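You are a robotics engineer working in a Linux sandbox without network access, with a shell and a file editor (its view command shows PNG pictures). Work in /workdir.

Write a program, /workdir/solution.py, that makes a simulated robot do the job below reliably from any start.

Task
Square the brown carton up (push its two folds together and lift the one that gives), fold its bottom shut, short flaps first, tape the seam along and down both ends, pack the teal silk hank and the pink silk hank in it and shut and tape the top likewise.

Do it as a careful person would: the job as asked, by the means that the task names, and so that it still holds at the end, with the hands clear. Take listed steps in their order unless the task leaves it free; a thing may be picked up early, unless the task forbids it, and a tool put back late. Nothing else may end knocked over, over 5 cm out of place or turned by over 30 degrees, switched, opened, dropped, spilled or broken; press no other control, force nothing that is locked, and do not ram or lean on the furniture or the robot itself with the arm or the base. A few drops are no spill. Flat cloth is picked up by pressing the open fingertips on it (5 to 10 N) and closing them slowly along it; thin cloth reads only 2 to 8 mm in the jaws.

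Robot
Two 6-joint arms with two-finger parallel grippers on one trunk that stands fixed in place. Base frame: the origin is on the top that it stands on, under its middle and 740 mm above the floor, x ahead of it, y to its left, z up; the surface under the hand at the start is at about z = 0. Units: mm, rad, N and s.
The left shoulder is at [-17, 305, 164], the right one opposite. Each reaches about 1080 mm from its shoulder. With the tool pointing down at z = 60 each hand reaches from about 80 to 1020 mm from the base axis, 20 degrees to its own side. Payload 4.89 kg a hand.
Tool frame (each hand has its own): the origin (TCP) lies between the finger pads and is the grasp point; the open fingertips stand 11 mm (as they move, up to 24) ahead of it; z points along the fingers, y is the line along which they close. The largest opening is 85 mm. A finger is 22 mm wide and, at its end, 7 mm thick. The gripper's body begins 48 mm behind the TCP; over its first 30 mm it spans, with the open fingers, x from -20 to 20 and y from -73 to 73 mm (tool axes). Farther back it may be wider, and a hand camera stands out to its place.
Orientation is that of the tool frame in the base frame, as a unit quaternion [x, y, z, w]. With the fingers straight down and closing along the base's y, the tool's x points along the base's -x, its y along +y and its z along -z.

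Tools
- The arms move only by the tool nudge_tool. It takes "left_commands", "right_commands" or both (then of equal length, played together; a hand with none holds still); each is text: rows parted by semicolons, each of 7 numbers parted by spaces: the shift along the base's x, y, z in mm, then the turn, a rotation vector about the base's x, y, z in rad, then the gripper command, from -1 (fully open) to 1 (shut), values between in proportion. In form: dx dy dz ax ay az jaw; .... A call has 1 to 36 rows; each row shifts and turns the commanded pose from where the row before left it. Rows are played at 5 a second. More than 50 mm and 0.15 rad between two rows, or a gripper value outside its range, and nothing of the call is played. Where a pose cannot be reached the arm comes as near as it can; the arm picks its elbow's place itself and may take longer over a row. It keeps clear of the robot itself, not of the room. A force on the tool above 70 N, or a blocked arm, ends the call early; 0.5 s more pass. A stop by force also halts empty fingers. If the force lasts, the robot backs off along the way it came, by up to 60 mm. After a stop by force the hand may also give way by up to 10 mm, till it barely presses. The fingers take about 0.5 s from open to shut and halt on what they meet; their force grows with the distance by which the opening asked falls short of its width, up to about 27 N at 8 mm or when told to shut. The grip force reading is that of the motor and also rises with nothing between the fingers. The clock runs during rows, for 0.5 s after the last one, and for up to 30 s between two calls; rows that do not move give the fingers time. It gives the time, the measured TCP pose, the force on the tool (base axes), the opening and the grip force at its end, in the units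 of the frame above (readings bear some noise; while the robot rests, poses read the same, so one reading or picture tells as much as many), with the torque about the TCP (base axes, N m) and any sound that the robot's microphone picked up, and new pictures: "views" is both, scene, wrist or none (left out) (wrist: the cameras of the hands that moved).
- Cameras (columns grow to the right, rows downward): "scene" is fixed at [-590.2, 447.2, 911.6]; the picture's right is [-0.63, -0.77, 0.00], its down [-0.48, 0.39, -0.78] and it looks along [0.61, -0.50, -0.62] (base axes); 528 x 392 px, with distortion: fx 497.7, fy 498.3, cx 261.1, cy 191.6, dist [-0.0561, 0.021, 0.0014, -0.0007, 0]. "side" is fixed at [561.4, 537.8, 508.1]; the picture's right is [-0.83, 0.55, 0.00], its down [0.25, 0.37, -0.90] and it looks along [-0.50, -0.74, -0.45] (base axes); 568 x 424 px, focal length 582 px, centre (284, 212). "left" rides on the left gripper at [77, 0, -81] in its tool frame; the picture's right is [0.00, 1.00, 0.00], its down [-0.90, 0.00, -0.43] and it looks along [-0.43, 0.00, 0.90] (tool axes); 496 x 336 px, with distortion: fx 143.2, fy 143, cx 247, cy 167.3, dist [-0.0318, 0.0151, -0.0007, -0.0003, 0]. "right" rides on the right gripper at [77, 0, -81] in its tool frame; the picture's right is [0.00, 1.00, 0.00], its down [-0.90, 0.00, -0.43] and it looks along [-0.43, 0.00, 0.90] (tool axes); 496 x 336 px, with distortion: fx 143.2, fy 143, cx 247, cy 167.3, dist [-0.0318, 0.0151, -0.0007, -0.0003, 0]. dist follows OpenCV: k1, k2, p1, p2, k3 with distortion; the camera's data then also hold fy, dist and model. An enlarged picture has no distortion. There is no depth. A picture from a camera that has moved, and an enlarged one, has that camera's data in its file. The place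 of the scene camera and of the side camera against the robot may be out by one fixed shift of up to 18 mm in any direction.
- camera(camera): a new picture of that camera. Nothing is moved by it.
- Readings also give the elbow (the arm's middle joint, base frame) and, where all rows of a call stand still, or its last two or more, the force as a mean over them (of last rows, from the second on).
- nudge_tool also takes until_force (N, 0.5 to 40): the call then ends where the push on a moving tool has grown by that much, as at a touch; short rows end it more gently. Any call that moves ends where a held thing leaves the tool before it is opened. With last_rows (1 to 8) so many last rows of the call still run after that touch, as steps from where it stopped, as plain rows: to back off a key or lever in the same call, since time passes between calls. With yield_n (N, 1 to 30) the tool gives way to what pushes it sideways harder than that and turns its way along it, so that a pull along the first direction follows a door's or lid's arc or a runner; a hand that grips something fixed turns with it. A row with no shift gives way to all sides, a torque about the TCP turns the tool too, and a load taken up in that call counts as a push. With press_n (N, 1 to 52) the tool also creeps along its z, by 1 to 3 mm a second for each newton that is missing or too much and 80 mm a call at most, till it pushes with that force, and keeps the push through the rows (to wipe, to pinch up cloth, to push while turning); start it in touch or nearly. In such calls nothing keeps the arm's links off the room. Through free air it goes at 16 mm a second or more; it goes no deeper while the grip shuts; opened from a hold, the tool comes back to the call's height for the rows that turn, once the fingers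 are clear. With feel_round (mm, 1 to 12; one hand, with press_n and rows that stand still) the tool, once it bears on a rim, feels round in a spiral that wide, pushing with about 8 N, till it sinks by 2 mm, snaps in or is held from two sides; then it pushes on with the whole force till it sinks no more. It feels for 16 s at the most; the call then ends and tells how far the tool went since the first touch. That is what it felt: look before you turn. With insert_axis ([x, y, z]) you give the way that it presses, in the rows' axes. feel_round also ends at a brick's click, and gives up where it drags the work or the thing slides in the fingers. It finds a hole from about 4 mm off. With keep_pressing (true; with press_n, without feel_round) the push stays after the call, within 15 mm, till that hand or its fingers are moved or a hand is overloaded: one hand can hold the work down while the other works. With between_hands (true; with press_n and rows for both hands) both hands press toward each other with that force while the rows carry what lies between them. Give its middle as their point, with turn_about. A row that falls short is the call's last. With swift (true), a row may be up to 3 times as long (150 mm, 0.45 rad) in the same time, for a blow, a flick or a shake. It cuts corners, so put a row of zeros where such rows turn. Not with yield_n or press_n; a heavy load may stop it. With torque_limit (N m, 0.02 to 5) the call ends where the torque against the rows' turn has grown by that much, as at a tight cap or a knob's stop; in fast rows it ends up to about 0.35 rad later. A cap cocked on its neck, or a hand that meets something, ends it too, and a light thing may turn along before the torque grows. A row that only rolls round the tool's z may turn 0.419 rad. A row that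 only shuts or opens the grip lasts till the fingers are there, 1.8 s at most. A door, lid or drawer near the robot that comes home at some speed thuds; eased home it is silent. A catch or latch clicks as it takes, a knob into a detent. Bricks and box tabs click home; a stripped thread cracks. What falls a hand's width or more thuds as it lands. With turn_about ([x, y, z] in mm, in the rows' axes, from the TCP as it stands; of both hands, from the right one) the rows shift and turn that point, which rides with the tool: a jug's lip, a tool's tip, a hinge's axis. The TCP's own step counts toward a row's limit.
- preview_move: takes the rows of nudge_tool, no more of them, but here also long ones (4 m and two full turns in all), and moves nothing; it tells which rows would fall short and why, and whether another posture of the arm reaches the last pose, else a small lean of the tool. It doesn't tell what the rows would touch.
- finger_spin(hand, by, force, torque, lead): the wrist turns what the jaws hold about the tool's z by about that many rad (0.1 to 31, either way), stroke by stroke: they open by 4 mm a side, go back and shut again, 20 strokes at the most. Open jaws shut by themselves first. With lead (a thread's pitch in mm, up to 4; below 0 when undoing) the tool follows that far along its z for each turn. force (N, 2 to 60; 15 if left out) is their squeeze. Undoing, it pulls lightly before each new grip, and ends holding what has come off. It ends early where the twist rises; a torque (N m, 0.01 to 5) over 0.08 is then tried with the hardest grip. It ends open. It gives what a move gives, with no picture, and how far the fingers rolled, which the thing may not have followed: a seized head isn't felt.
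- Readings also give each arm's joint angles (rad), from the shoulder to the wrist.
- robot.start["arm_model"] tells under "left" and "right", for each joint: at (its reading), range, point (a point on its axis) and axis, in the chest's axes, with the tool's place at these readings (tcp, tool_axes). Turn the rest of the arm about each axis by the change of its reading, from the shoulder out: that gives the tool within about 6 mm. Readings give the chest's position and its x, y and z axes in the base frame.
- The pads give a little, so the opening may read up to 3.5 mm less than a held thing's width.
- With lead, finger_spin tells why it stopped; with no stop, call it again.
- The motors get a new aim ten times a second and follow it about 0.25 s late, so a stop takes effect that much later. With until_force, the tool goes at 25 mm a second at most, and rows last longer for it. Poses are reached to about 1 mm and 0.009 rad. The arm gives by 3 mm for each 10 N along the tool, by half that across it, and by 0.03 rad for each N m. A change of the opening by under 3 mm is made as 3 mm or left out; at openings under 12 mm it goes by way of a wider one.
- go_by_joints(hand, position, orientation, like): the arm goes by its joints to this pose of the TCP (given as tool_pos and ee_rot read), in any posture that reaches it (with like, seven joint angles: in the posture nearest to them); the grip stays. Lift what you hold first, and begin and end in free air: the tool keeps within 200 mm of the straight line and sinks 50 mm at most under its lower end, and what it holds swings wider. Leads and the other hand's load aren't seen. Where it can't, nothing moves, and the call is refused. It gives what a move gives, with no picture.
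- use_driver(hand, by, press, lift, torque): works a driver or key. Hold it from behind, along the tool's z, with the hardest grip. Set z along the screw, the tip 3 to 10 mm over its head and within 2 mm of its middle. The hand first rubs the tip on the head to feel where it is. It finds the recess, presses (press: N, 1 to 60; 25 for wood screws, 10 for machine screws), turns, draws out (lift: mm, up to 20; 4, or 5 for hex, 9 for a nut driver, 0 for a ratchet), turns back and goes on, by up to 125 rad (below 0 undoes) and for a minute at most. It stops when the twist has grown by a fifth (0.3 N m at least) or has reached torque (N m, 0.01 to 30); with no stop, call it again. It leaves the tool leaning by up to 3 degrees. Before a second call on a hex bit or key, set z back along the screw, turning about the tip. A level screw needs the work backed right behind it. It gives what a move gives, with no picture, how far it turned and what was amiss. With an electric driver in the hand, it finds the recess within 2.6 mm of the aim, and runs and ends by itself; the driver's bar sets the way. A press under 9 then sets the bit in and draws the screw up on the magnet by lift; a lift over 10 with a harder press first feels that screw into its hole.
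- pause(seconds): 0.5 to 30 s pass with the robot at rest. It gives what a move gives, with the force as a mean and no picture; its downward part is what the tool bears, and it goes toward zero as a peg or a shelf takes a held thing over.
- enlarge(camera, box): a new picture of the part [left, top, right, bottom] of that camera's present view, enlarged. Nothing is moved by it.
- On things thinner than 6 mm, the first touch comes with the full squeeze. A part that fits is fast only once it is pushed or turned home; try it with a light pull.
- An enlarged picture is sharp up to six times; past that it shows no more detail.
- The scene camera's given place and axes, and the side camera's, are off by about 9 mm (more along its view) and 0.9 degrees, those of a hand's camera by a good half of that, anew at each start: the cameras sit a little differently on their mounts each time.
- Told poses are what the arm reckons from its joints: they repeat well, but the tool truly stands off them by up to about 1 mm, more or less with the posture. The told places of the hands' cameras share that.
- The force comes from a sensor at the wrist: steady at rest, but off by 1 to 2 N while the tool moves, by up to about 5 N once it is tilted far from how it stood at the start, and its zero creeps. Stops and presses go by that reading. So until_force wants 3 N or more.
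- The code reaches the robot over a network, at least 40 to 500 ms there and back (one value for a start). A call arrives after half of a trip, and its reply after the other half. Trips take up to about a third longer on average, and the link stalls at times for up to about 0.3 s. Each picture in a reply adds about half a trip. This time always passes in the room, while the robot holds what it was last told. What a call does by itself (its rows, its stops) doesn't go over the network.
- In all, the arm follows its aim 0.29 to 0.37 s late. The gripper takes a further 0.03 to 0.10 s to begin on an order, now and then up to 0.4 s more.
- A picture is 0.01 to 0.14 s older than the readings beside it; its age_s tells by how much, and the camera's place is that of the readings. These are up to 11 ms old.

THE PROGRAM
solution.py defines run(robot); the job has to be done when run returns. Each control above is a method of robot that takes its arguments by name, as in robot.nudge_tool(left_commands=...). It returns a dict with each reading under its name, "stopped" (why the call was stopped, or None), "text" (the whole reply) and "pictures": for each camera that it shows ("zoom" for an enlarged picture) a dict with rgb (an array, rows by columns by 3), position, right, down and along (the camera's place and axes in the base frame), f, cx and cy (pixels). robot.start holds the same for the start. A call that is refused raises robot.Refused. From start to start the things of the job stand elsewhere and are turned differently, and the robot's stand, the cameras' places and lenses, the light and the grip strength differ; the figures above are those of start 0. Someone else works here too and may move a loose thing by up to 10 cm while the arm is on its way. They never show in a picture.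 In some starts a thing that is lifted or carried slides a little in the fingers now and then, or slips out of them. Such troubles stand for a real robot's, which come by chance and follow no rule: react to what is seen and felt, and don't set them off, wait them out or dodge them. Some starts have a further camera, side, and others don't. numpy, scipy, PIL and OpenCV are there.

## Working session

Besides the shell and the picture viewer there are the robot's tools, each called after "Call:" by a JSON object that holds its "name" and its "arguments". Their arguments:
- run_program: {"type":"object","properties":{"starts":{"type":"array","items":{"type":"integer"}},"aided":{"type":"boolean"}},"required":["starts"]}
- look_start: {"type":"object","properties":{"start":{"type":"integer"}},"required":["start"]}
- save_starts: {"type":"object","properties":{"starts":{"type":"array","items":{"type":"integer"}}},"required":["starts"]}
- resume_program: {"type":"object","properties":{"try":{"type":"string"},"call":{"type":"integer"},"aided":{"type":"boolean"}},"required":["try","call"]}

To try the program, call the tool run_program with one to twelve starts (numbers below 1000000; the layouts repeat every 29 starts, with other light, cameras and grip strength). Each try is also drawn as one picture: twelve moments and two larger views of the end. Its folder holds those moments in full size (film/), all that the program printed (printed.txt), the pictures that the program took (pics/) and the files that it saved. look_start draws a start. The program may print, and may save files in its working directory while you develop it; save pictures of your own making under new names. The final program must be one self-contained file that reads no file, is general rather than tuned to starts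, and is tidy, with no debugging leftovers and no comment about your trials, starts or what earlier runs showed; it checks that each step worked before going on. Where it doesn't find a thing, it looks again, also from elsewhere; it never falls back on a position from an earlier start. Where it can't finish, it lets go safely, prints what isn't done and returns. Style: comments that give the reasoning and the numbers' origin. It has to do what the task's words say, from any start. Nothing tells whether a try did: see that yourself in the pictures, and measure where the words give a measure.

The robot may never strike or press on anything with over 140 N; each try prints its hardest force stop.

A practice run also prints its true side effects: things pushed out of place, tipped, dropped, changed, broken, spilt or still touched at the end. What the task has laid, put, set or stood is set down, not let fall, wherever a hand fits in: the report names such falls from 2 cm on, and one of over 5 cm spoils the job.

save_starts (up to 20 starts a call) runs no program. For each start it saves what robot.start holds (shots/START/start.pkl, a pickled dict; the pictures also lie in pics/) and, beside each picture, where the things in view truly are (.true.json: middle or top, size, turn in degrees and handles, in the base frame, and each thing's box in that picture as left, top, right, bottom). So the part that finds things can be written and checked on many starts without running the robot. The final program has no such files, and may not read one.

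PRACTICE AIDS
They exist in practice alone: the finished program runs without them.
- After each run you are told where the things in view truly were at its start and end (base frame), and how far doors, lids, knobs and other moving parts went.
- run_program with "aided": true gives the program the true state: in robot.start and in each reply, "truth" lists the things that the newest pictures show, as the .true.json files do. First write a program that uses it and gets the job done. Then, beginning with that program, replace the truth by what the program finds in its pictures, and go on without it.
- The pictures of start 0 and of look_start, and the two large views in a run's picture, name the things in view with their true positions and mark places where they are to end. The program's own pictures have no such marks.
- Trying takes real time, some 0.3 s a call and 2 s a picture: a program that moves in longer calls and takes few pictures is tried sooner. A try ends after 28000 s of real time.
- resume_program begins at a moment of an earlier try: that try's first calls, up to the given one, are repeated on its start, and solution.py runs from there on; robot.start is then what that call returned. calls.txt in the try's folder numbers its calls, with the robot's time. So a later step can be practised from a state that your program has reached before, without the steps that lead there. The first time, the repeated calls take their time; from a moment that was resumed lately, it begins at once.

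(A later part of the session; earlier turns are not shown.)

```bash
cd /workdir/src && sed -n 1,340p p5_job.py
```

```text
# ----------------------------------------------------------------------------------------------
# The job
# ----------------------------------------------------------------------------------------------

# Where the work is done. These follow from the arms' reach: only in the middle of the table can
# the hands face each other, and the leaflet has to make way for that.
LEAFLET_PARK = Place(vec(620, 325, 0), -90)
SQUARING = Place(vec(430, -122, 0), -72)  # turned so that neither wrist stretches out as the carton is stood up
BENCH = Place(vec(460, 5, 0), 0)  # leaves the gun 30 mm to the wall behind the table
GUN_READY = Place(vec(520, -450, 0), -70)


def pairs(poses):
    """A list of (left, right) as the two hands' waypoints."""
    return [list(way) for way in zip(*poses)]


def leaflet_grip(place, w):
    """The fingers astride the sheet's right edge, low enough not to tip it as it slides."""
    e, t = place.axes
    up = sin(31.5) * t + cos(31.5) * Z
    return Pose(place.c - 97 * t + 3 * Z + 130 * up + 200 * e, frame(-e * sin(58) - up * cos(58), up), w)


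def clamp(middle, across, half, roll=0, lean=30):
    """Both hands' fingertips on opposite walls; across points from the left hand to the right.
    The fingers are spread, so that the carton follows a roll; 4 mm a side make 10 N."""
    poses = []
    for inward in (across, -across):
        R = turn(-across, roll) @ leaning(inward, lean, -inward)
        poses.append(Pose(middle - half * inward - R @ vec(-11, 0, 16), R, 70))
    return poses


def on_flap(hinge, inward, angle, lean, face=1, radius=55, w=30):
    """Fingertips on the outer (face 1) or inner (-1) side of a flap that is folded in by angle."""
    flap = sin(angle) * inward + cos(angle) * Z
    normal = face * (sin(angle) * Z - cos(angle) * inward)
    R = leaning(inward, lean, -inward)
    tip = R[:, 2] * tip_length(w)
    depth = tip @ normal - 11 * abs(R[:, 0] @ normal)
    return Pose(hinge + flap * (radius - tip @ flap) + normal * (BOARD / 2 - depth), R, w)


def gun_grip(place, grip, w):
    """The hand on a gun that lies on its side with the roll's hub up."""
    axes = turn(Z, place.yaw)
    return Pose(place.c + 29 * Z + axes @ (grip[:3] - ROLL), axes @ leaning(X, grip[3], X), w)


def handle_grip(middle, axes, w, quarter, back, skew, lean, side):
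    """The hand on the handle of a gun that lies anyhow, so many quarter turns round from the usual grip."""
    return Pose(middle + axes @ (level(GUN_GRIP) - ROLL - back * X),
                axes @ turn(X, 90 * quarter + skew) @ leaning(X, lean, side * X), w)


# For each of those quarters, the pitch and roll nearest to hub up at which the hand stays off the table.
# Rolled by less than 70 degrees the gun settles on its plate; at 90 it stands on its rim, to be taken again.
LAYINGS = {0: [(0, 0)], 1: [(0, -30)], -1: [(0, 30)], 2: [(15, -60), (25, -60), (0, -90)]}


def laying(grip, high, yaw, pitch, roll):
    """The hand as the gun in this grip touches the table, drawn back from there, and high over it."""
    axes = gun_axes(yaw, pitch, roll)
    lowest = (np.vstack([*GUN_PARTS, PLATE, NOSE]) @ axes[2]).min()
    pose = handle_grip(-lowest * Z, axes, 55, *grip[:2], 0, *grip[3:])  # the pads have squared a skew grip up
    pose = pose.by(level(GUN_READY.c + vec(-57, 40, 0) - pose.p))
    return pose, pose.by(-70 * pose.R[:, 2] + 10 * Z), pose.at_height(high)


def gun_swings_free(pose, grip, solids):
    """Whether the gun, held in this grip, is clear of the wall, the post, the arm and the solids."""
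    hold, q = handle_grip(0 * X, np.eye(3), 0, *grip), inverse("right", pose)
    roll, nose = (pose.p + pose.R @ hold.R.T @ (spot - hold.p) for spot in (0 * X, -ROLL))
    rods = np.array([np.r_[roll, roll, 62], np.r_[roll, nose, 30]])
    return q is not None and min(wall_gap(rods), solid_gap(rods, solids),
                                 rod_gap(rods, np.vstack([FIXTURES, arm_rods("right", q, 0)[:5]]))) > 10


def partner(hank):
    return next(name for name in HANKS if name != hank)


def hank_grip(place, z, side, pitch, roll, w):
    """The fingers astride a hank's middle, only 11 mm past it, so that they fit beside another."""
    e = side * place.axes[0]
    R = turn(e, roll) @ leaning(e, pitch, e)
    return Pose(place.c + z * Z - 10 * R[:, 2], R, w)


class Job(Workplace):
    """Each step looks at its thing first. It returns True if nothing is left to do; otherwise it
    does what comes next and is called again, so that nothing counts as done before it was seen."""

    def survey(self):
        views = self.sweep()
        self.mounts = camera_mounts(views)
        for name, model in (*((name, HANKS[name][0]) for name in HANKS), ("leaflet", LEAFLET), ("gun", GUN), ("carton", FLAT)):
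            # Of a model's two alike headings, the one that faces the robot is taken.
            self.things[name] = Thing(Place(BENCH.c, -90), model, model.own)
            self.things[name] = self.find(name, views, [model]) or self.look(name, model)
        teal, pink = map(self.at, HANKS)
        self.board = [block((-110, 110), (-95, 95), (0, 30)) @ turn(Z, teal.yaw).T + (teal.c + pink.c) / 2]
        return True

    # ---- Making room, and putting things back

    def slide_leaflet(self, goal):
        arms, place = self.arms, self.look("leaflet", LEAFLET).place
        if place.near(goal, 18, 5):
            return True
        grip, end = leaflet_grip(place, 60), leaflet_grip(goal, 60)
        watching = self.vantage("left", place.c + 130 * Z, vec(270, 200, 450), FIXTURES)
        self.approach("leaflet", watching, grip.by(-60 * grip.R[:, 2]), HIGH, ["left"])
        arms.move(right=grip, step=20)
        arms.move(right=grip.open(0), rest=3)
        lane = Place(vec(570, min(place.c[1], goal.c[1]) + 60, 0), -90)  # from here on it runs along the wall
        self.expect("leaflet", goal)
        arms.move(right=[leaflet_grip(spot, 0) for spot in ([goal] if place.near(goal, 150, 45) else [lane, goal])], step=25)
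        arms.move(right=end, rest=2)
        arms.move(right=end.by(-70 * end.R[:, 2]))
        return False

    def drag_gun(self, goal, slack):
        """Slides the gun along the table with two fingertips on its roll: its handle may point where
        no arm can follow, and what slides cannot fall."""
        arms, place = self.arms, self.look("gun", GUN).place
        if place.near(goal, slack, slack / 2):
            return True

        def fingers(spot, rise, side, lean):
            side = heading(spot.yaw + side)[0]
            R = leaning(side, lean, side)
            return Pose(spot.c - R @ vec(0, 0, tip_length(70)), R, 70).at_height(54 + rise + tip_drop(R, 70))

        # It is turned on the half of the way that is farther from the arm's foot.
        fetching = norm(goal.c - FOOT) > norm(place.c - FOOT)
        way = [place, Place((place.c + goal.c) / 2, place.yaw if fetching else goal.yaw), goal]
        style = self.roomiest("right", [(side, lean) for lean in (0, 12, -12, 24, -24, 35, -35) for side in range(0, 360, 15)],
                              lambda style: [fingers(place, 150, *style)] + [fingers(spot, 0, *style) for spot in along(way)])
        self.approach("gun", REST["left"], fingers(place, 60, *style), 200, ["right"])
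        z = self.press_down("right", fingers(place, 0, *style), 5)
        self.expect("gun", goal)
        arms.move(right=[fingers(spot, 0, *style).at_height(z) for spot in way[1:]], step=15, swing=0.08)
        arms.move(right=fingers(goal, 120, *style))
        return False

    def shelf(self):
        """The spot for the finished carton with most room to the leaflet's place, the board and
        the right arm's shoulder, which sweeps 215 mm round its foot."""
        leaflet, half = self.home["leaflet"], vec(HALF_LENGTH, HALF_WIDTH, 0)

        def gap(spot):
            t = leaflet.axes[1]
            return min((leaflet.c - spot) @ t - 98 - half @ abs(t), self.board[0][:, 1].min() - spot[1] - HALF_WIDTH,
                       norm(level(spot - half - FOOT)) - 215 + 30)

        return max((vec(x, y, 0) for x in range(200, 270, 10) for y in range(-190, -90, 10)), key=gap)

    def slide_carton_aside(self):
        arms, place, goal = self.arms, self.look("carton", TOP.shut).place, self.shelf()
        if norm(place.c - goal) < 15:
            return True
        R = frame(-Z, -place.axes[0])
        way = [Pose(c + (TOP.top + tip_drop(R, 64)) * Z, R, 64) for c in (place.c, vec(place.c[0], goal[1], 0), goal)]
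        self.approach("carton", way[0].by(60 * Z), REST["right"], 200, ["left"])
        z = self.press_down("left", way[0], 5)
        self.expect("carton", Place(goal, place.yaw))
        arms.move([pose.at_height(z) for pose in way[1:]], step=15)
        arms.move(way[-1].by(100 * Z))
        return False

    # ---- Squaring the carton up

    def open_carton(self):
        place, shape, own = self.look("carton", FLAT, TUBE, BOTTOM.open)
        if shape is FLAT and not place.near(SQUARING, 90, 181):
            self.pull_carton_out(place)
        elif shape is FLAT and not place.near(SQUARING, 12, 3.5):
            self.align_carton(place)
        elif shape is FLAT:
            self.square(place)
        elif shape is TUBE:
            self.stand_up(place)
        else:
            return self.centre_carton()
        return False

    @staticmethod
    def on_flat_carton(place, z_left, z_right):
        """Fingertips near both ends of the flat carton, the left ones leaning clear of the post."""
        e, t = place.axes
        return (Pose(place.c - 60 * e + 45 * t + z_left * Z, turn(t, -2) @ leaning(-t, 20, -t), 70),
                Pose(place.c + 190 * e + z_right * Z, frame(-Z, -t), 40))

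    def pull_carton_out(self, place):
        """One hand slides the flat carton to where the second can get at it."""
        def fingers(spot, z):
            return self.on_flat_carton(spot, z, z)[0]

        self.approach("carton", fingers(place, 90), REST["right"], HIGH, ["left"])
        z = self.press_down("left", fingers(place, 31), 5)
        goal = Place(SQUARING.c + vec(20, -38, 0), SQUARING.yaw)  # the far end trails, so aim beyond
        lane = Place(vec(380, (place.c[1] - 175) / 2, 0), place.yaw)  # first straight out, past the board
        self.expect("carton", goal)
        self.arms.move([fingers(spot, z) for spot in (lane, goal)], step=15)
        self.arms.move(fingers(goal, 150))

    def align_carton(self, place):
        self.approach("carton", *self.on_flat_carton(place, 60, 60), 150)
        heights = [self.press_down(hand, pose, 4) for hand, pose in zip(HANDS, self.on_flat_carton(place, 31, 35))]
        self.expect("carton", SQUARING)
        self.arms.move(*pairs(self.on_flat_carton(spot, *heights) for spot in along([place, SQUARING], 12)), step=12, rest=1)
        self.arms.move(*self.on_flat_carton(SQUARING, 150, 150))

    def square(self, place):
        """The left fingertips stop one fold while the right ones push the other, which gives upward."""
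        arms, e = self.arms, place.axes[0]
        fold, hinge = place.c - 106 * e + BOARD * Z, place.c + 106 * e + BOARD * Z

        def backstop(angle, squeeze):
            R = leaning(e, np.clip(angle - 50, 0, 44), -e)  # leans back as the wall rises toward it
            tip, z = R @ vec(-11, 0, 21), tip_drop(R, 40) + 0.5
            inset = ((z + tip[2] - BOARD) * cos(angle) - BOARD) / sin(angle) if angle > 60 else -BOARD
            return Pose(fold + e * (inset + squeeze) - tip, R, 40).at_height(z)

        def lifter(angle, squeeze, rise=0):
            R = leaning(e, np.interp(angle, [2, 90, 120], [0, 25, 55]), e)
            edge = hinge + 142 * (cos(angle) * e + sin(angle) * Z) + BOARD * (e + Z)
            return Pose(edge - squeeze * unit(edge - fold) - R @ vec(-11, 0, 10) + rise * Z, R, 40)

        ready = [backstop(2, -11), lifter(2, -19).at_height(23.1)]
        self.approach("carton", *[pose.by(40 * Z) for pose in ready], 150, slack=8)
        arms.move(*[[pose.by(10 * Z), pose] for pose in ready], step=10)
        # 8 mm a side make about 20 N, enough for the pads to carry the fold up by friction.
        arms.move(backstop(2, 8), lifter(2, 8), step=3)
        arms.move(right=[lifter(angle, 8) for angle in (3, 4, 5, 6, 8, 10)], step=3)
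        squeezes = [(angle, np.interp(angle, [10, 20, 30], [8, 0, -1])) for angle in range(15, 106, 5)]
        arms.move(*pairs((backstop(*s), lifter(*s)) for s in squeezes), step=14)
        # The creases spring back, so the right hand bends them on to about 140 degrees.
        arms.move(right=lifter(110, 0, -1))
        arms.move([arms.told["left"].by(-30 * e), arms.told["left"].by(-110 * e + 40 * Z)])
        arms.move(right=[lifter(angle, 0, -1) for angle in range(115, 131, 5)], step=14)
        arms.move(right=[lifter(angle, 0, -1) for angle in range(131, 145)], until_force=5)
        arms.move(right=[lifter(angle, -2, 2) for angle in range(130, 65, -5)], step=14)
        arms.move(right=arms.told["right"].by(20 * (e + Z)))
        self.expect("carton", Place(place.c + 12 * e, place.yaw), TUBE)

    def stand_up(self, place):
        """Rolls the opened carton by a quarter turn, onto the edges of its top flaps."""
        arms, e = self.arms, place.axes[0]
        self.approach("carton", *clamp(place.c + 135 * Z, e, HALF_LENGTH + 45), 230)
        arms.move(*clamp(place.c + 75 * Z, e, HALF_LENGTH + 25, -45))
        arms.move(*clamp(place.c + 75 * Z, e, HALF_LENGTH - 4, -45), step=5, rest=2)
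        arms.queue(*clamp(place.c + 130 * Z, e, HALF_LENGTH - 4, -45), step=20)
        c, e = SQUARING.c, SQUARING.axes[0]
        arms.queue(*pairs(clamp(c + 165 * Z, e, HALF_LENGTH - 4, roll) for roll in range(-45, 46, 5)), step=20)
        self.expect("carton", SQUARING, BOTTOM.open)
        arms.move(*clamp(c + 130 * Z, e, HALF_LENGTH - 4, 45), step=20)
        arms.move(*clamp(c + 120.5 * Z, e, HALF_LENGTH - 4, 45), step=3, rest=1)
        arms.move(*clamp(c + 120.5 * Z, e, HALF_LENGTH + 6, 45), step=3)
        arms.move(*clamp(c + 120.5 * Z, e, HALF_LENGTH + 40, 45))
        arms.travel(*clamp(c + 250 * Z, e, HALF_LENGTH + 50, lean=12))

    def centre_carton(self):
        """Lifts the standing carton onto the bench by the two walls that face the hands, unless it is there."""
        arms, (place, shape, _) = self.arms, self.things["carton"]
        if place.near(BENCH, 12, 4):
            return True
        z = HALF_LENGTH if shape is ON_END else (BOTTOM if shape in BOTTOM else TOP).top - 47
        side, half = (0, HALF_LENGTH) if place.yaw < -40 else (-90, HALF_WIDTH)
        lean, wide = (40, 75) if shape in (TOP.open, TOP.short_in) else (12, 20)  # to get under splayed flaps
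        nearer = np.clip(place.c[0] - BENCH.c[0], 0, 70) * (z < 100)  # a low hand would touch the leaflet's foot

        def held(k, rise, gap, lean=lean):
            spot = place.toward(BENCH, k)
            return clamp(spot.c - nearer * spot.axes[0] + (z + rise) * Z, heading(spot.yaw + side)[0], half + gap, lean=lean)

        self.approach("carton", *held(0, 130, wide + 10), z + 170)
        arms.move(*held(0, 0, 20))
        arms.move(*held(0, 0, -4), step=5, rest=2)
        self.expect("carton", BENCH)
        arms.move(*pairs([held(k, 8, -4) for k in np.linspace(0, 1, 13)] + [held(1, 0, -4)]), step=20, rest=2)
        arms.move(*held(1, 0, 8), step=3)
        arms.move(*pairs([held(1, 60, wide - 10), held(1, 160, wide, lean - 8)]))
        return False

    # ---- Flaps

    def fold_flaps(self, end):
        """Folds the short flaps in and then the long ones, which stay half open until they are taped."""
        place, shape, own = self.look("carton", *end[1:])
        if not self.centre_carton():
            return False
        if shape in (end.long_in, end.shut) and min(own[1:3]) > 30:
            return True
        if shape is end.open or self.jammed:
            self.fold_short_flaps(place, end)
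        else:
            self.fold_long_flaps(place, end, min(own[1:3]))
        return False

    jammed = False  # whether the long flaps last ran against a short one

    def fold_short_flaps(self, place, end):
        e = place.axes[0]

        def on(angle):
            lean = np.interp(angle, [-15, 30, 120, 160], [8, 20, 20, 4])
            return [on_flap(place.c - 112 * inward + (end.top - 6) * Z, inward, angle, lean) for inward in (e, -e)]

        self.approach("carton", *[pose.by(50 * Z) for pose in on(-15)], end.top + 120)
        self.expect("carton", model=end.short_in)
        self.jammed = False
        # Bent to 160 degrees they spring back to 88, just under the long flaps' hinges.
        self.arms.move(*pairs(on(angle) for angle in range(-15, 161, 5)), rest=2)
        self.arms.move(*pairs(on(angle) for angle in range(150, 59, -10)))

    def fold_long_flaps(self, place, end, now):
        arms, t = self.arms, place.axes[1]

        def on(angle, away=0, rise=0):
            return [on_flap(place.c - (77 + away) * inward + (end.top - 2 + rise) * Z, inward, angle, 28) for inward in (-t, t)]

        self.approach("carton", *on(now - 8, 30, 50), end.top + 120)
        arms.move(*pairs([on(now - 8, 30)] + [on(angle) for angle in np.linspace(now - 8, max(now - 8, -5), 6)]))
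        if not arms.move(*pairs(on(angle) for angle in np.linspace(max(now, 0), max(now, 0) + 30, 7)), until_force=22):
            self.jammed = True
            raise Trouble("a short flap is in the way of the long ones")
        self.expect("carton", model=end.long_in)
        arms.move(*pairs(on(angle) for angle in np.linspace(max(now, 0) + 35, 95, 13)), rest=1)
        arms.move(*pairs(on(angle) for angle in range(85, 24, -10)))

    def spread_long_flaps(self, place):
        """Makes room for the hand, which is wider than the carton: bent out to 70 degrees they stay at 33."""
        t = place.axes[1]

        def on(angle):
```

```bash
cd /workdir/src && sed -n 341,670p p5_job.py
```

```text
            return [on_flap(place.c - 77 * inward + (TOP.top - 2) * Z, inward, angle, 15, -1, 60) for inward in (-t, t)]

        self.approach("carton", *[pose.by(50 * Z) for pose in on(10)], 230)
        self.expect("carton", model=TOP.open)
        self.arms.move(*on(10), step=15)
        self.arms.move(*pairs(on(angle) for angle in range(5, -71, -5)), rest=1, until_force=15)
        # Straight away, the way that the flaps' edges spring back; on the arc these catch under the fingertips.
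        self.arms.move(*[self.arms.told[hand].by(45 * inward + 60 * Z) for hand, inward in zip(HANDS, (-t, t))], step=15)

    # ---- Turning the carton over

    def turn_over(self):
        # With its bottom up and its bottom down the carton has the same outline; it is the
        # quarter turn between them that tells which it is.
        place, shape, own = self.look("carton", ON_END, *((UPRIGHT, TOP.open) if self.tipped else (BOTTOM.shut,)))
        self.tipped |= shape is ON_END
        if not self.centre_carton():
            return False
        if shape is BOTTOM.shut:
            self.tip_over(place, 122, HALF_LENGTH, ON_END)
        elif shape is ON_END:
            self.tip_over(place, HALF_LENGTH, 47.5, UPRIGHT)
        elif max(own[1:3]) > -22:
            self.spread_long_flaps(place)
        else:
            return True
        return False

    tipped = False

    def tip_over(self, place, before, after, shape):
        """A quarter turn, held by the middles of the long walls, whose height goes from before to after."""
        arms = self.arms

        def held(k, rise, gap):
            spot = place.toward(BENCH, k)
            middle = spot.c + (rise + before * cos(90 * k) + after * sin(90 * k)) * Z
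            return clamp(middle, -spot.axes[1], HALF_WIDTH + gap, 38 - 90 * k)

        self.approach("carton", *held(0, 40, 40), 280)
        arms.move(*held(0, 0, 12))
        arms.move(*held(0, 0, -4), step=4, rest=2)
        self.expect("carton", BENCH, shape)
        arms.queue(*pairs(held(k, 8, -4) for k in np.linspace(0, 1, 19)), step=20)
        arms.move(*held(1, 0, -4), step=3, rest=1)
        arms.move(*held(1, 0, 6), step=3)
        arms.move(*held(1, 20, 40))

    # ---- Taping

    def seal(self, end):
        """Shuts and tapes one end. A strip that came out short or was broken off gets a whole one over it."""
        if "gun" in self.fallen:
            return self.pick_gun_up(end)
        if self.things["carton"].model is end.shut and self.look("carton", *end[1:]).model is end.shut and self.is_taped(end):
            return True
        if self.drag_gun(GUN_READY, 30) and self.fold_flaps(end):
            self.tape(end)
        return False

    def tape(self, end):
        arms, top = self.arms, end.top
        c, (e, t) = self.at("carton").c, self.at("carton").axes
        grip = GUN_GRIP

        def across_seam(rise, w=64):
            R = leaning(e, 30, -e)
            return Pose(c - 20 * e + (top + rise) * Z - R @ vec(11, 0, tip_length(64)), R, w)

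        def beside_seam(rise, w=80):
            R = leaning(-t, 25, t)
            return Pose(c + 64 * t + (top + rise) * Z - R @ vec(11, 0, tip_length(80)), R, w)

        def roller(s, z, tilt):
            """The roller's middle s along the seam from the carton's middle and z over it, and the gun
            tilted back from upright. Its radius is 12.5, so it meets the end walls at 126.5."""
            nose, back = e * sin(tilt) - Z * cos(tilt), Z * sin(tilt) + e * cos(tilt)
            axes = np.column_stack([nose, back, np.cross(nose, back)])
            return Pose(c - s * e + (top + z) * Z + axes @ grip[:3], axes @ leaning(X, grip[3], X), 0)

        def rolling(*spots):
            return [roller(*spot) for spot in spots]

        def onto_wall(s, z, tilt, push):
            """Puts the roller against an end wall, and returns the s at which it pushes as hard as it should."""
            give = 1.65 * cos(tilt) ** 2 + 0.45 * sin(tilt) ** 2  # mm a newton, across and along the nose
            outward, free = np.sign(s), arms.force("right")
            for _ in range(3):
                arms.move(right=roller(s, z, tilt), step=11, rest=1)
                felt = outward * (free - arms.force("right")) @ e
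                print('   wall', s, round(felt, 1))
                s -= outward * give * np.clip(push - felt, -4, 5)
                if felt > 2.5:
                    break
            return s

        # The left hand holds both long flaps down with 15 N, which also keeps the carton from sliding.
        lying = gun_grip(self.at("gun"), grip, 50)
        self.approach("gun", across_seam(70), lying.by(70 * Z), top + 120, ["right"], 8)
        arms.move([across_seam(50), across_seam(-10)], lying, step=8, rest=1)
        arms.move(right=lying.open(0), rest=2)
        with self.carrying("right", "gun", 12, lying):
            arms.move(right=[lying.by(45 * Z).open(0), roller(-150, 130 - top, 5).by(-120 * t), roller(-138, -57, 5)], **FAST)
            grip = grip_on_gun(self.view("right"))
            # The tape takes under 4 N, and 8 N across the nose pry the gun loose. The heights over the
            # flaps press with 7 to 10 N. The roller hops round the corners.
            arms.queue(right=roller(onto_wall(-117, -57, 5, 5.5), -4, 5), step=11)
            arms.queue(right=rolling((-124, 4, 5), (-120, 18, 5), (-104, 18, 5), (-102, 9, 5)), rest=1)
            arms.queue(right=roller(-30, 9, 5), step=19)
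            # Now the roller keeps the flaps down, and the left hand gets out of its way.
            arms.queue([across_seam(0, 85), across_seam(45, 85)], **FAST)
            arms.queue([across_seam(60, 85).by(100 * t), beside_seam(30).by(30 * t)], between=arms.by_joints, **FAST)
            arms.move([beside_seam(8), beside_seam(-2), beside_seam(-10)], step=40)
            self.expect("carton", model=end.shut)
            grip = grip_on_gun(self.view("right"))
            arms.queue(right=rolling((10, 8.5, 20), (50, 6.5, 40), (95, 4.5, 54), (112, 4.5, 54)), step=20, swing=0.145)
            arms.move(right=rolling((134, 5, 54), (134, -16, 54)), step=12)
            s = onto_wall(121, -16, 54, 7)
            arms.queue(right=rolling((s, -16, 54), (s, -57, 54)), step=11)
            arms.queue(right=roller(s + 1.5, -57, 36), swing=0.07, rest=1)  # righting the gun brings the blade onto the tape
            lying = gun_grip(GUN_READY, grip, 0)
            arms.queue(right=rolling((136, -57, 36), (136, 30, 25)) + [roller(60, 40, 20).by(-100 * t), lying.by(60 * Z)], **FAST)
            arms.queue(right=lying.by(18 * Z))
            arms.move(right=lying, step=6, rest=1)
        self.expect("gun", GUN_READY)
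        arms.move(right=lying.open(45), rest=2)
        arms.move(beside_seam(100, 85).by(30 * t), lying.open(45).by(120 * Z))

    def is_taped(self, end):
        """Whether orange tape covers the seam from end to end and 40 mm down both end walls."""
        c, (e, t) = self.at("carton").c + end.top * Z, self.at("carton").axes
        # Each camera looks back at an end wall; the far one keeps its housing 20 mm off the room's wall.
        outs = (-200, min(160, TABLE_MAX[0] - 125 - c[0]))
        self.over(*[Pose(c + out * e + 70 * Z, frame(-Z, out * e), 85) for out in outs], end.top + 100)
        share = []
        for hand, outward in zip(HANDS, (-e, e)):
            edge = c + HALF_LENGTH * outward
            view = self.view(hand, edge - 20 * outward, 130)
            share += [taped_share(view, edge - 6 * outward, c, t), taped_share(view, edge - 10 * Z, edge - 40 * Z, t)]
        print('   taped', share)
        return min(share) > 0.9

    # ---- Packing

    def pack(self):
        """Lays the hanks side by side across the carton's middle, where the short flaps will clear them."""
        box = self.look("carton", TOP.open).place
        if not self.centre_carton():
            return False
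        for name in sorted(HANKS, key=lambda name: name not in self.fallen):
            hank = self.search(name, *HANKS[name]) if name in self.fallen else self.look(name, HANKS[name][0])
            if hank.own[0] > 48:  # it lies on something, and may hide the other hank
                return self.lay_hank(name)
        for name in sorted(HANKS, key=lambda name: min(norm(self.at(name).c - box.c), HALF_LENGTH)):
            if name in self.fallen or not self.at(name).near(self.slot(name), 12, 8):
                return self.lay_hank(name)
        return True

    def slot(self, name):
        """Where a hank belongs: in the carton's far half, unless the other one is there."""
        box, yaw = self.at("carton"), self.at(name).yaw
        beyond, aside = box.axes @ (self.at(partner(name)).c - box.c)
        offset = -29 if 0 < beyond < HALF_LENGTH and abs(aside) < HALF_WIDTH else 29
        return Place(box.c + offset * box.axes[0], yaw + wrap(box.yaw + 90 - yaw, 180))

    def lay_hank(self, name):
        arms, box, goal = self.arms, self.at("carton"), self.slot(name)
        place, _, (z, _, _) = self.things[name]
        hemmed_in = norm(place.c - self.at(partner(name)).c) < 75 or norm(place.c - box.c) < 100
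        w = 60 if hemmed_in else 72
        styles = [(side, pitch, roll) for roll in (0, 12, -12, 24, -24, 35, -35) for pitch in (10, 18, 3) for side in (1, -1)]
        style = self.roomiest("left", styles, lambda style: [hank_grip(place, z + rise, *style, w) for rise in (0, 50, 100, 210)],
                              hollow(self.things["carton"]) + self.clutter("leaflet"))
        side = self.roomiest("left", (1, -1), lambda side: [hank_grip(goal, height, side, style[1], 0, 48) for height in (27, 240)])
        self.approach(name, hank_grip(place, z + 80, *style, w), REST["right"], 250, ["left"], 6)
        lying = hank_grip(place, z, *style, w)
        if not arms.move(lying, step=5, until_force=15) and arms.told["left"].p[2] > lying.p[2] + 15:
            raise Trouble(f"the fingers met something on their way to the {name}")
        arms.move(arms.told["left"].open(0), rest=1)
        with self.carrying("left", name, 20, lying):
            arms.queue(hank_grip(place, 215, *style, 0), **FAST)  # 25 mm over the flaps
            arms.queue(hank_grip(goal, 215, side, style[1], 0, 0), rest=1, between=arms.by_joints, **FAST)
            arms.move(hank_grip(goal, 110, side, style[1], 0, 0))
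            arms.move(hank_grip(goal, 28, side, style[1], 0, 0), step=5, until_force=15)
        self.fallen.discard(name)
        self.expect(name, goal, HANKS[name][0])
        arms.move(arms.told["left"].open(55).by(2 * unit(goal.c - box.c)), rest=2)
        arms.move(arms.told["left"].at_height(250), step=20)
        return False

    # ---- When something goes wrong

    @contextmanager
    def carrying(self, hand, name, least_opening, source):
        """Watches that the thing stays in the fingers. On other trouble it is taken back to its source."""
        arms = self.arms
        arms.least_opening[hand] = least_opening
        try:
            arms.check_loads()
            yield
        except Dropped:
            self.fallen.add(name)
            self.expect(name, Place(level(arms.told[hand].p), self.at(name).yaw))
            raise
        except Trouble:
            self.over(**{hand: source.by(30 * Z).open(0)}, height=420)
            arms.move(**{hand: source.open(0)}, step=5, until_force=8)
            arms.move(**{hand: arms.told[hand].open(source.w)}, rest=2)
            raise
        finally:
            arms.least_opening.pop(hand, None)

    def pick_gun_up(self, end):
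        """Takes the fallen gun by its handle and lays it down in the open, hub up or nearer to it."""
        arms, carton = self.arms, self.look("carton", *end[1:])
        place, _, (height, pitch, roll) = self.search("gun", FALLEN_GUN)
        middle, axes = place.c + height * Z, gun_axes(place.yaw, pitch, roll)
        in_the_open = place.c[1] < carton.place.c[1] - HALF_WIDTH - 190  # its handle can swing round
        self.over(left=ASIDE)
        high, grip, way = self.plan_pick_up(middle, axes, (250,) if in_the_open else top_of(carton) + vec(170, 90))
        print('   style', high, grip, way)
        taken, (laid, clear, above) = handle_grip(middle, axes, 50, *grip), laying(grip, high, *way)
        self.over(right=taken.by(-60 * taken.R[:, 2]), height=max(high, HIGH))
        if not arms.move(right=taken, step=5, until_force=12):
            raise Trouble("the fingers met something on their way to the gun")
        arms.move(right=taken.open(0), rest=2)
        with self.carrying("right", "gun", 12, taken):
            arms.queue(right=taken.at_height(high).open(0))
            arms.queue(right=above.open(0), between=arms.by_joints, **FAST)
            arms.move(right=laid.open(0).by(30 * Z), step=20)
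            arms.move(right=laid.open(0), step=5, until_force=15)
        self.expect("gun", Place(level(laid.p) + 110 * heading(way[0])[0], way[0]), GUN)
        if abs(way[2]) < 45:
            self.fallen.discard("gun")
        arms.move(right=arms.told["right"].open(laid.w), rest=2)
        arms.move(right=clear, step=8)
        return False

    def plan_pick_up(self, middle, axes, heights):
        """A height to carry the gun at, a grip and a way to lay it down that all have room."""
        clutter = self.clutter("carton", "leaflet", *HANKS)
        solids = faces_of(clutter)

        def way_for(high, grip):
            lifted = handle_grip(middle, axes, 0, *grip).at_height(high)

            def poses(way):
                yield from laying(grip, high, *way)
                for k in np.linspace(0.1, 0.9, 9):
                    pose = self.arms.by_joints("right", lifted, laying(grip, high, *way)[2], k)
                    yield gun_swings_free(pose, grip, solids) and pose

            ways = [(GUN_READY.yaw + yaw, *tilt) for tilt in LAYINGS[grip[0]] for yaw in sorted(range(-180, 180, 20), key=abs)]
            with suppress(Trouble):
                return self.roomiest("right", ways, poses, clutter, 20)

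        def taking(choice):
            high, pose = choice[0], handle_grip(middle, axes, 50, *choice[1])
            ready = pose.by(-60 * pose.R[:, 2])
            yield pose.R[2, 2] < -0.5 and pose  # a flatter hand needs a wrist that is folded back on the arm
            yield from (ready, ready.at_height(max(high, HIGH)))
            yield way_for(*choice) and pose.at_height(high)

        grips = list(product(LAYINGS, (0, 30, 60), (0, 18, -18), (38, 20, 0, 48, -20, -38), (1, -1)))
        gun = [middle + part @ axes.T for part in (GUN_PARTS[0], PLATE, NOSE)]
        choice = self.roomiest("right", product(heights, grips), taking, clutter + gun, 20)
        return (*choice, way_for(*choice))

    def back_off(self):
        """Draws both hands back along their fingers and up, clear of whatever they touch."""
        arms = self.arms
        self.just_seen, arms.rows = None, []
        arms.adopt(HANDS)
        for hand in HANDS:
            pose = arms.told[hand]
            with suppress(Trouble):
                arms.move(**{hand: pose.by(30 * unit(Z - pose.R[:, 2]))}, step=10)

    def complete(self, step, *arguments):
        """Repeats a step until it finds its work done; gives up on the sixth trouble."""
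        troubles = 0
        for _ in range(24):
            try:
                if step(*arguments):
                    return
            except (Trouble, self.robot.Refused) as trouble:
                self.back_off()
                troubles += 1
                if troubles == 6:
                    raise Trouble(trouble) from None
        raise Trouble("it would not come right")

    def attempt(self, *steps):
        """Does the steps in their order, up to one that fails, and tells whether all are done."""
        for number, (what, *step) in enumerate(steps):
            try:
                self.complete(*step)
            except Trouble as trouble:
                print(f"Could not {what}: {trouble}. Not done:", ", ".join(entry[0] for entry in steps[number:]))
                return False
        return True


def run(robot):
    job = Job(robot)
    packed = job.attempt(("find the things", job.survey),
                         ("move the leaflet aside", job.slide_leaflet, LEAFLET_PARK),
                         ("square the carton up", job.open_carton),
                         ("fold the bottom shut", job.fold_flaps, BOTTOM),
                         ("tape the bottom", job.seal, BOTTOM),
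                         ("turn the carton over", job.turn_over),
                         ("pack the hanks", job.pack),
                         ("fold the top shut", job.fold_flaps, TOP),
                         ("tape the top", job.seal, TOP))
    if "gun" in job.home:
        job.attempt(("put the gun back", job.drag_gun, job.home["gun"], 16))
    if packed:
        job.attempt(("move the carton aside", job.slide_carton_aside),
                    ("put the leaflet back", job.slide_leaflet, job.home["leaflet"]))
    elif "leaflet" in job.home:
        print("Not done: put the leaflet back, as the unfinished carton is in its way.")
    with suppress(Trouble):
        job.over(**REST)
```

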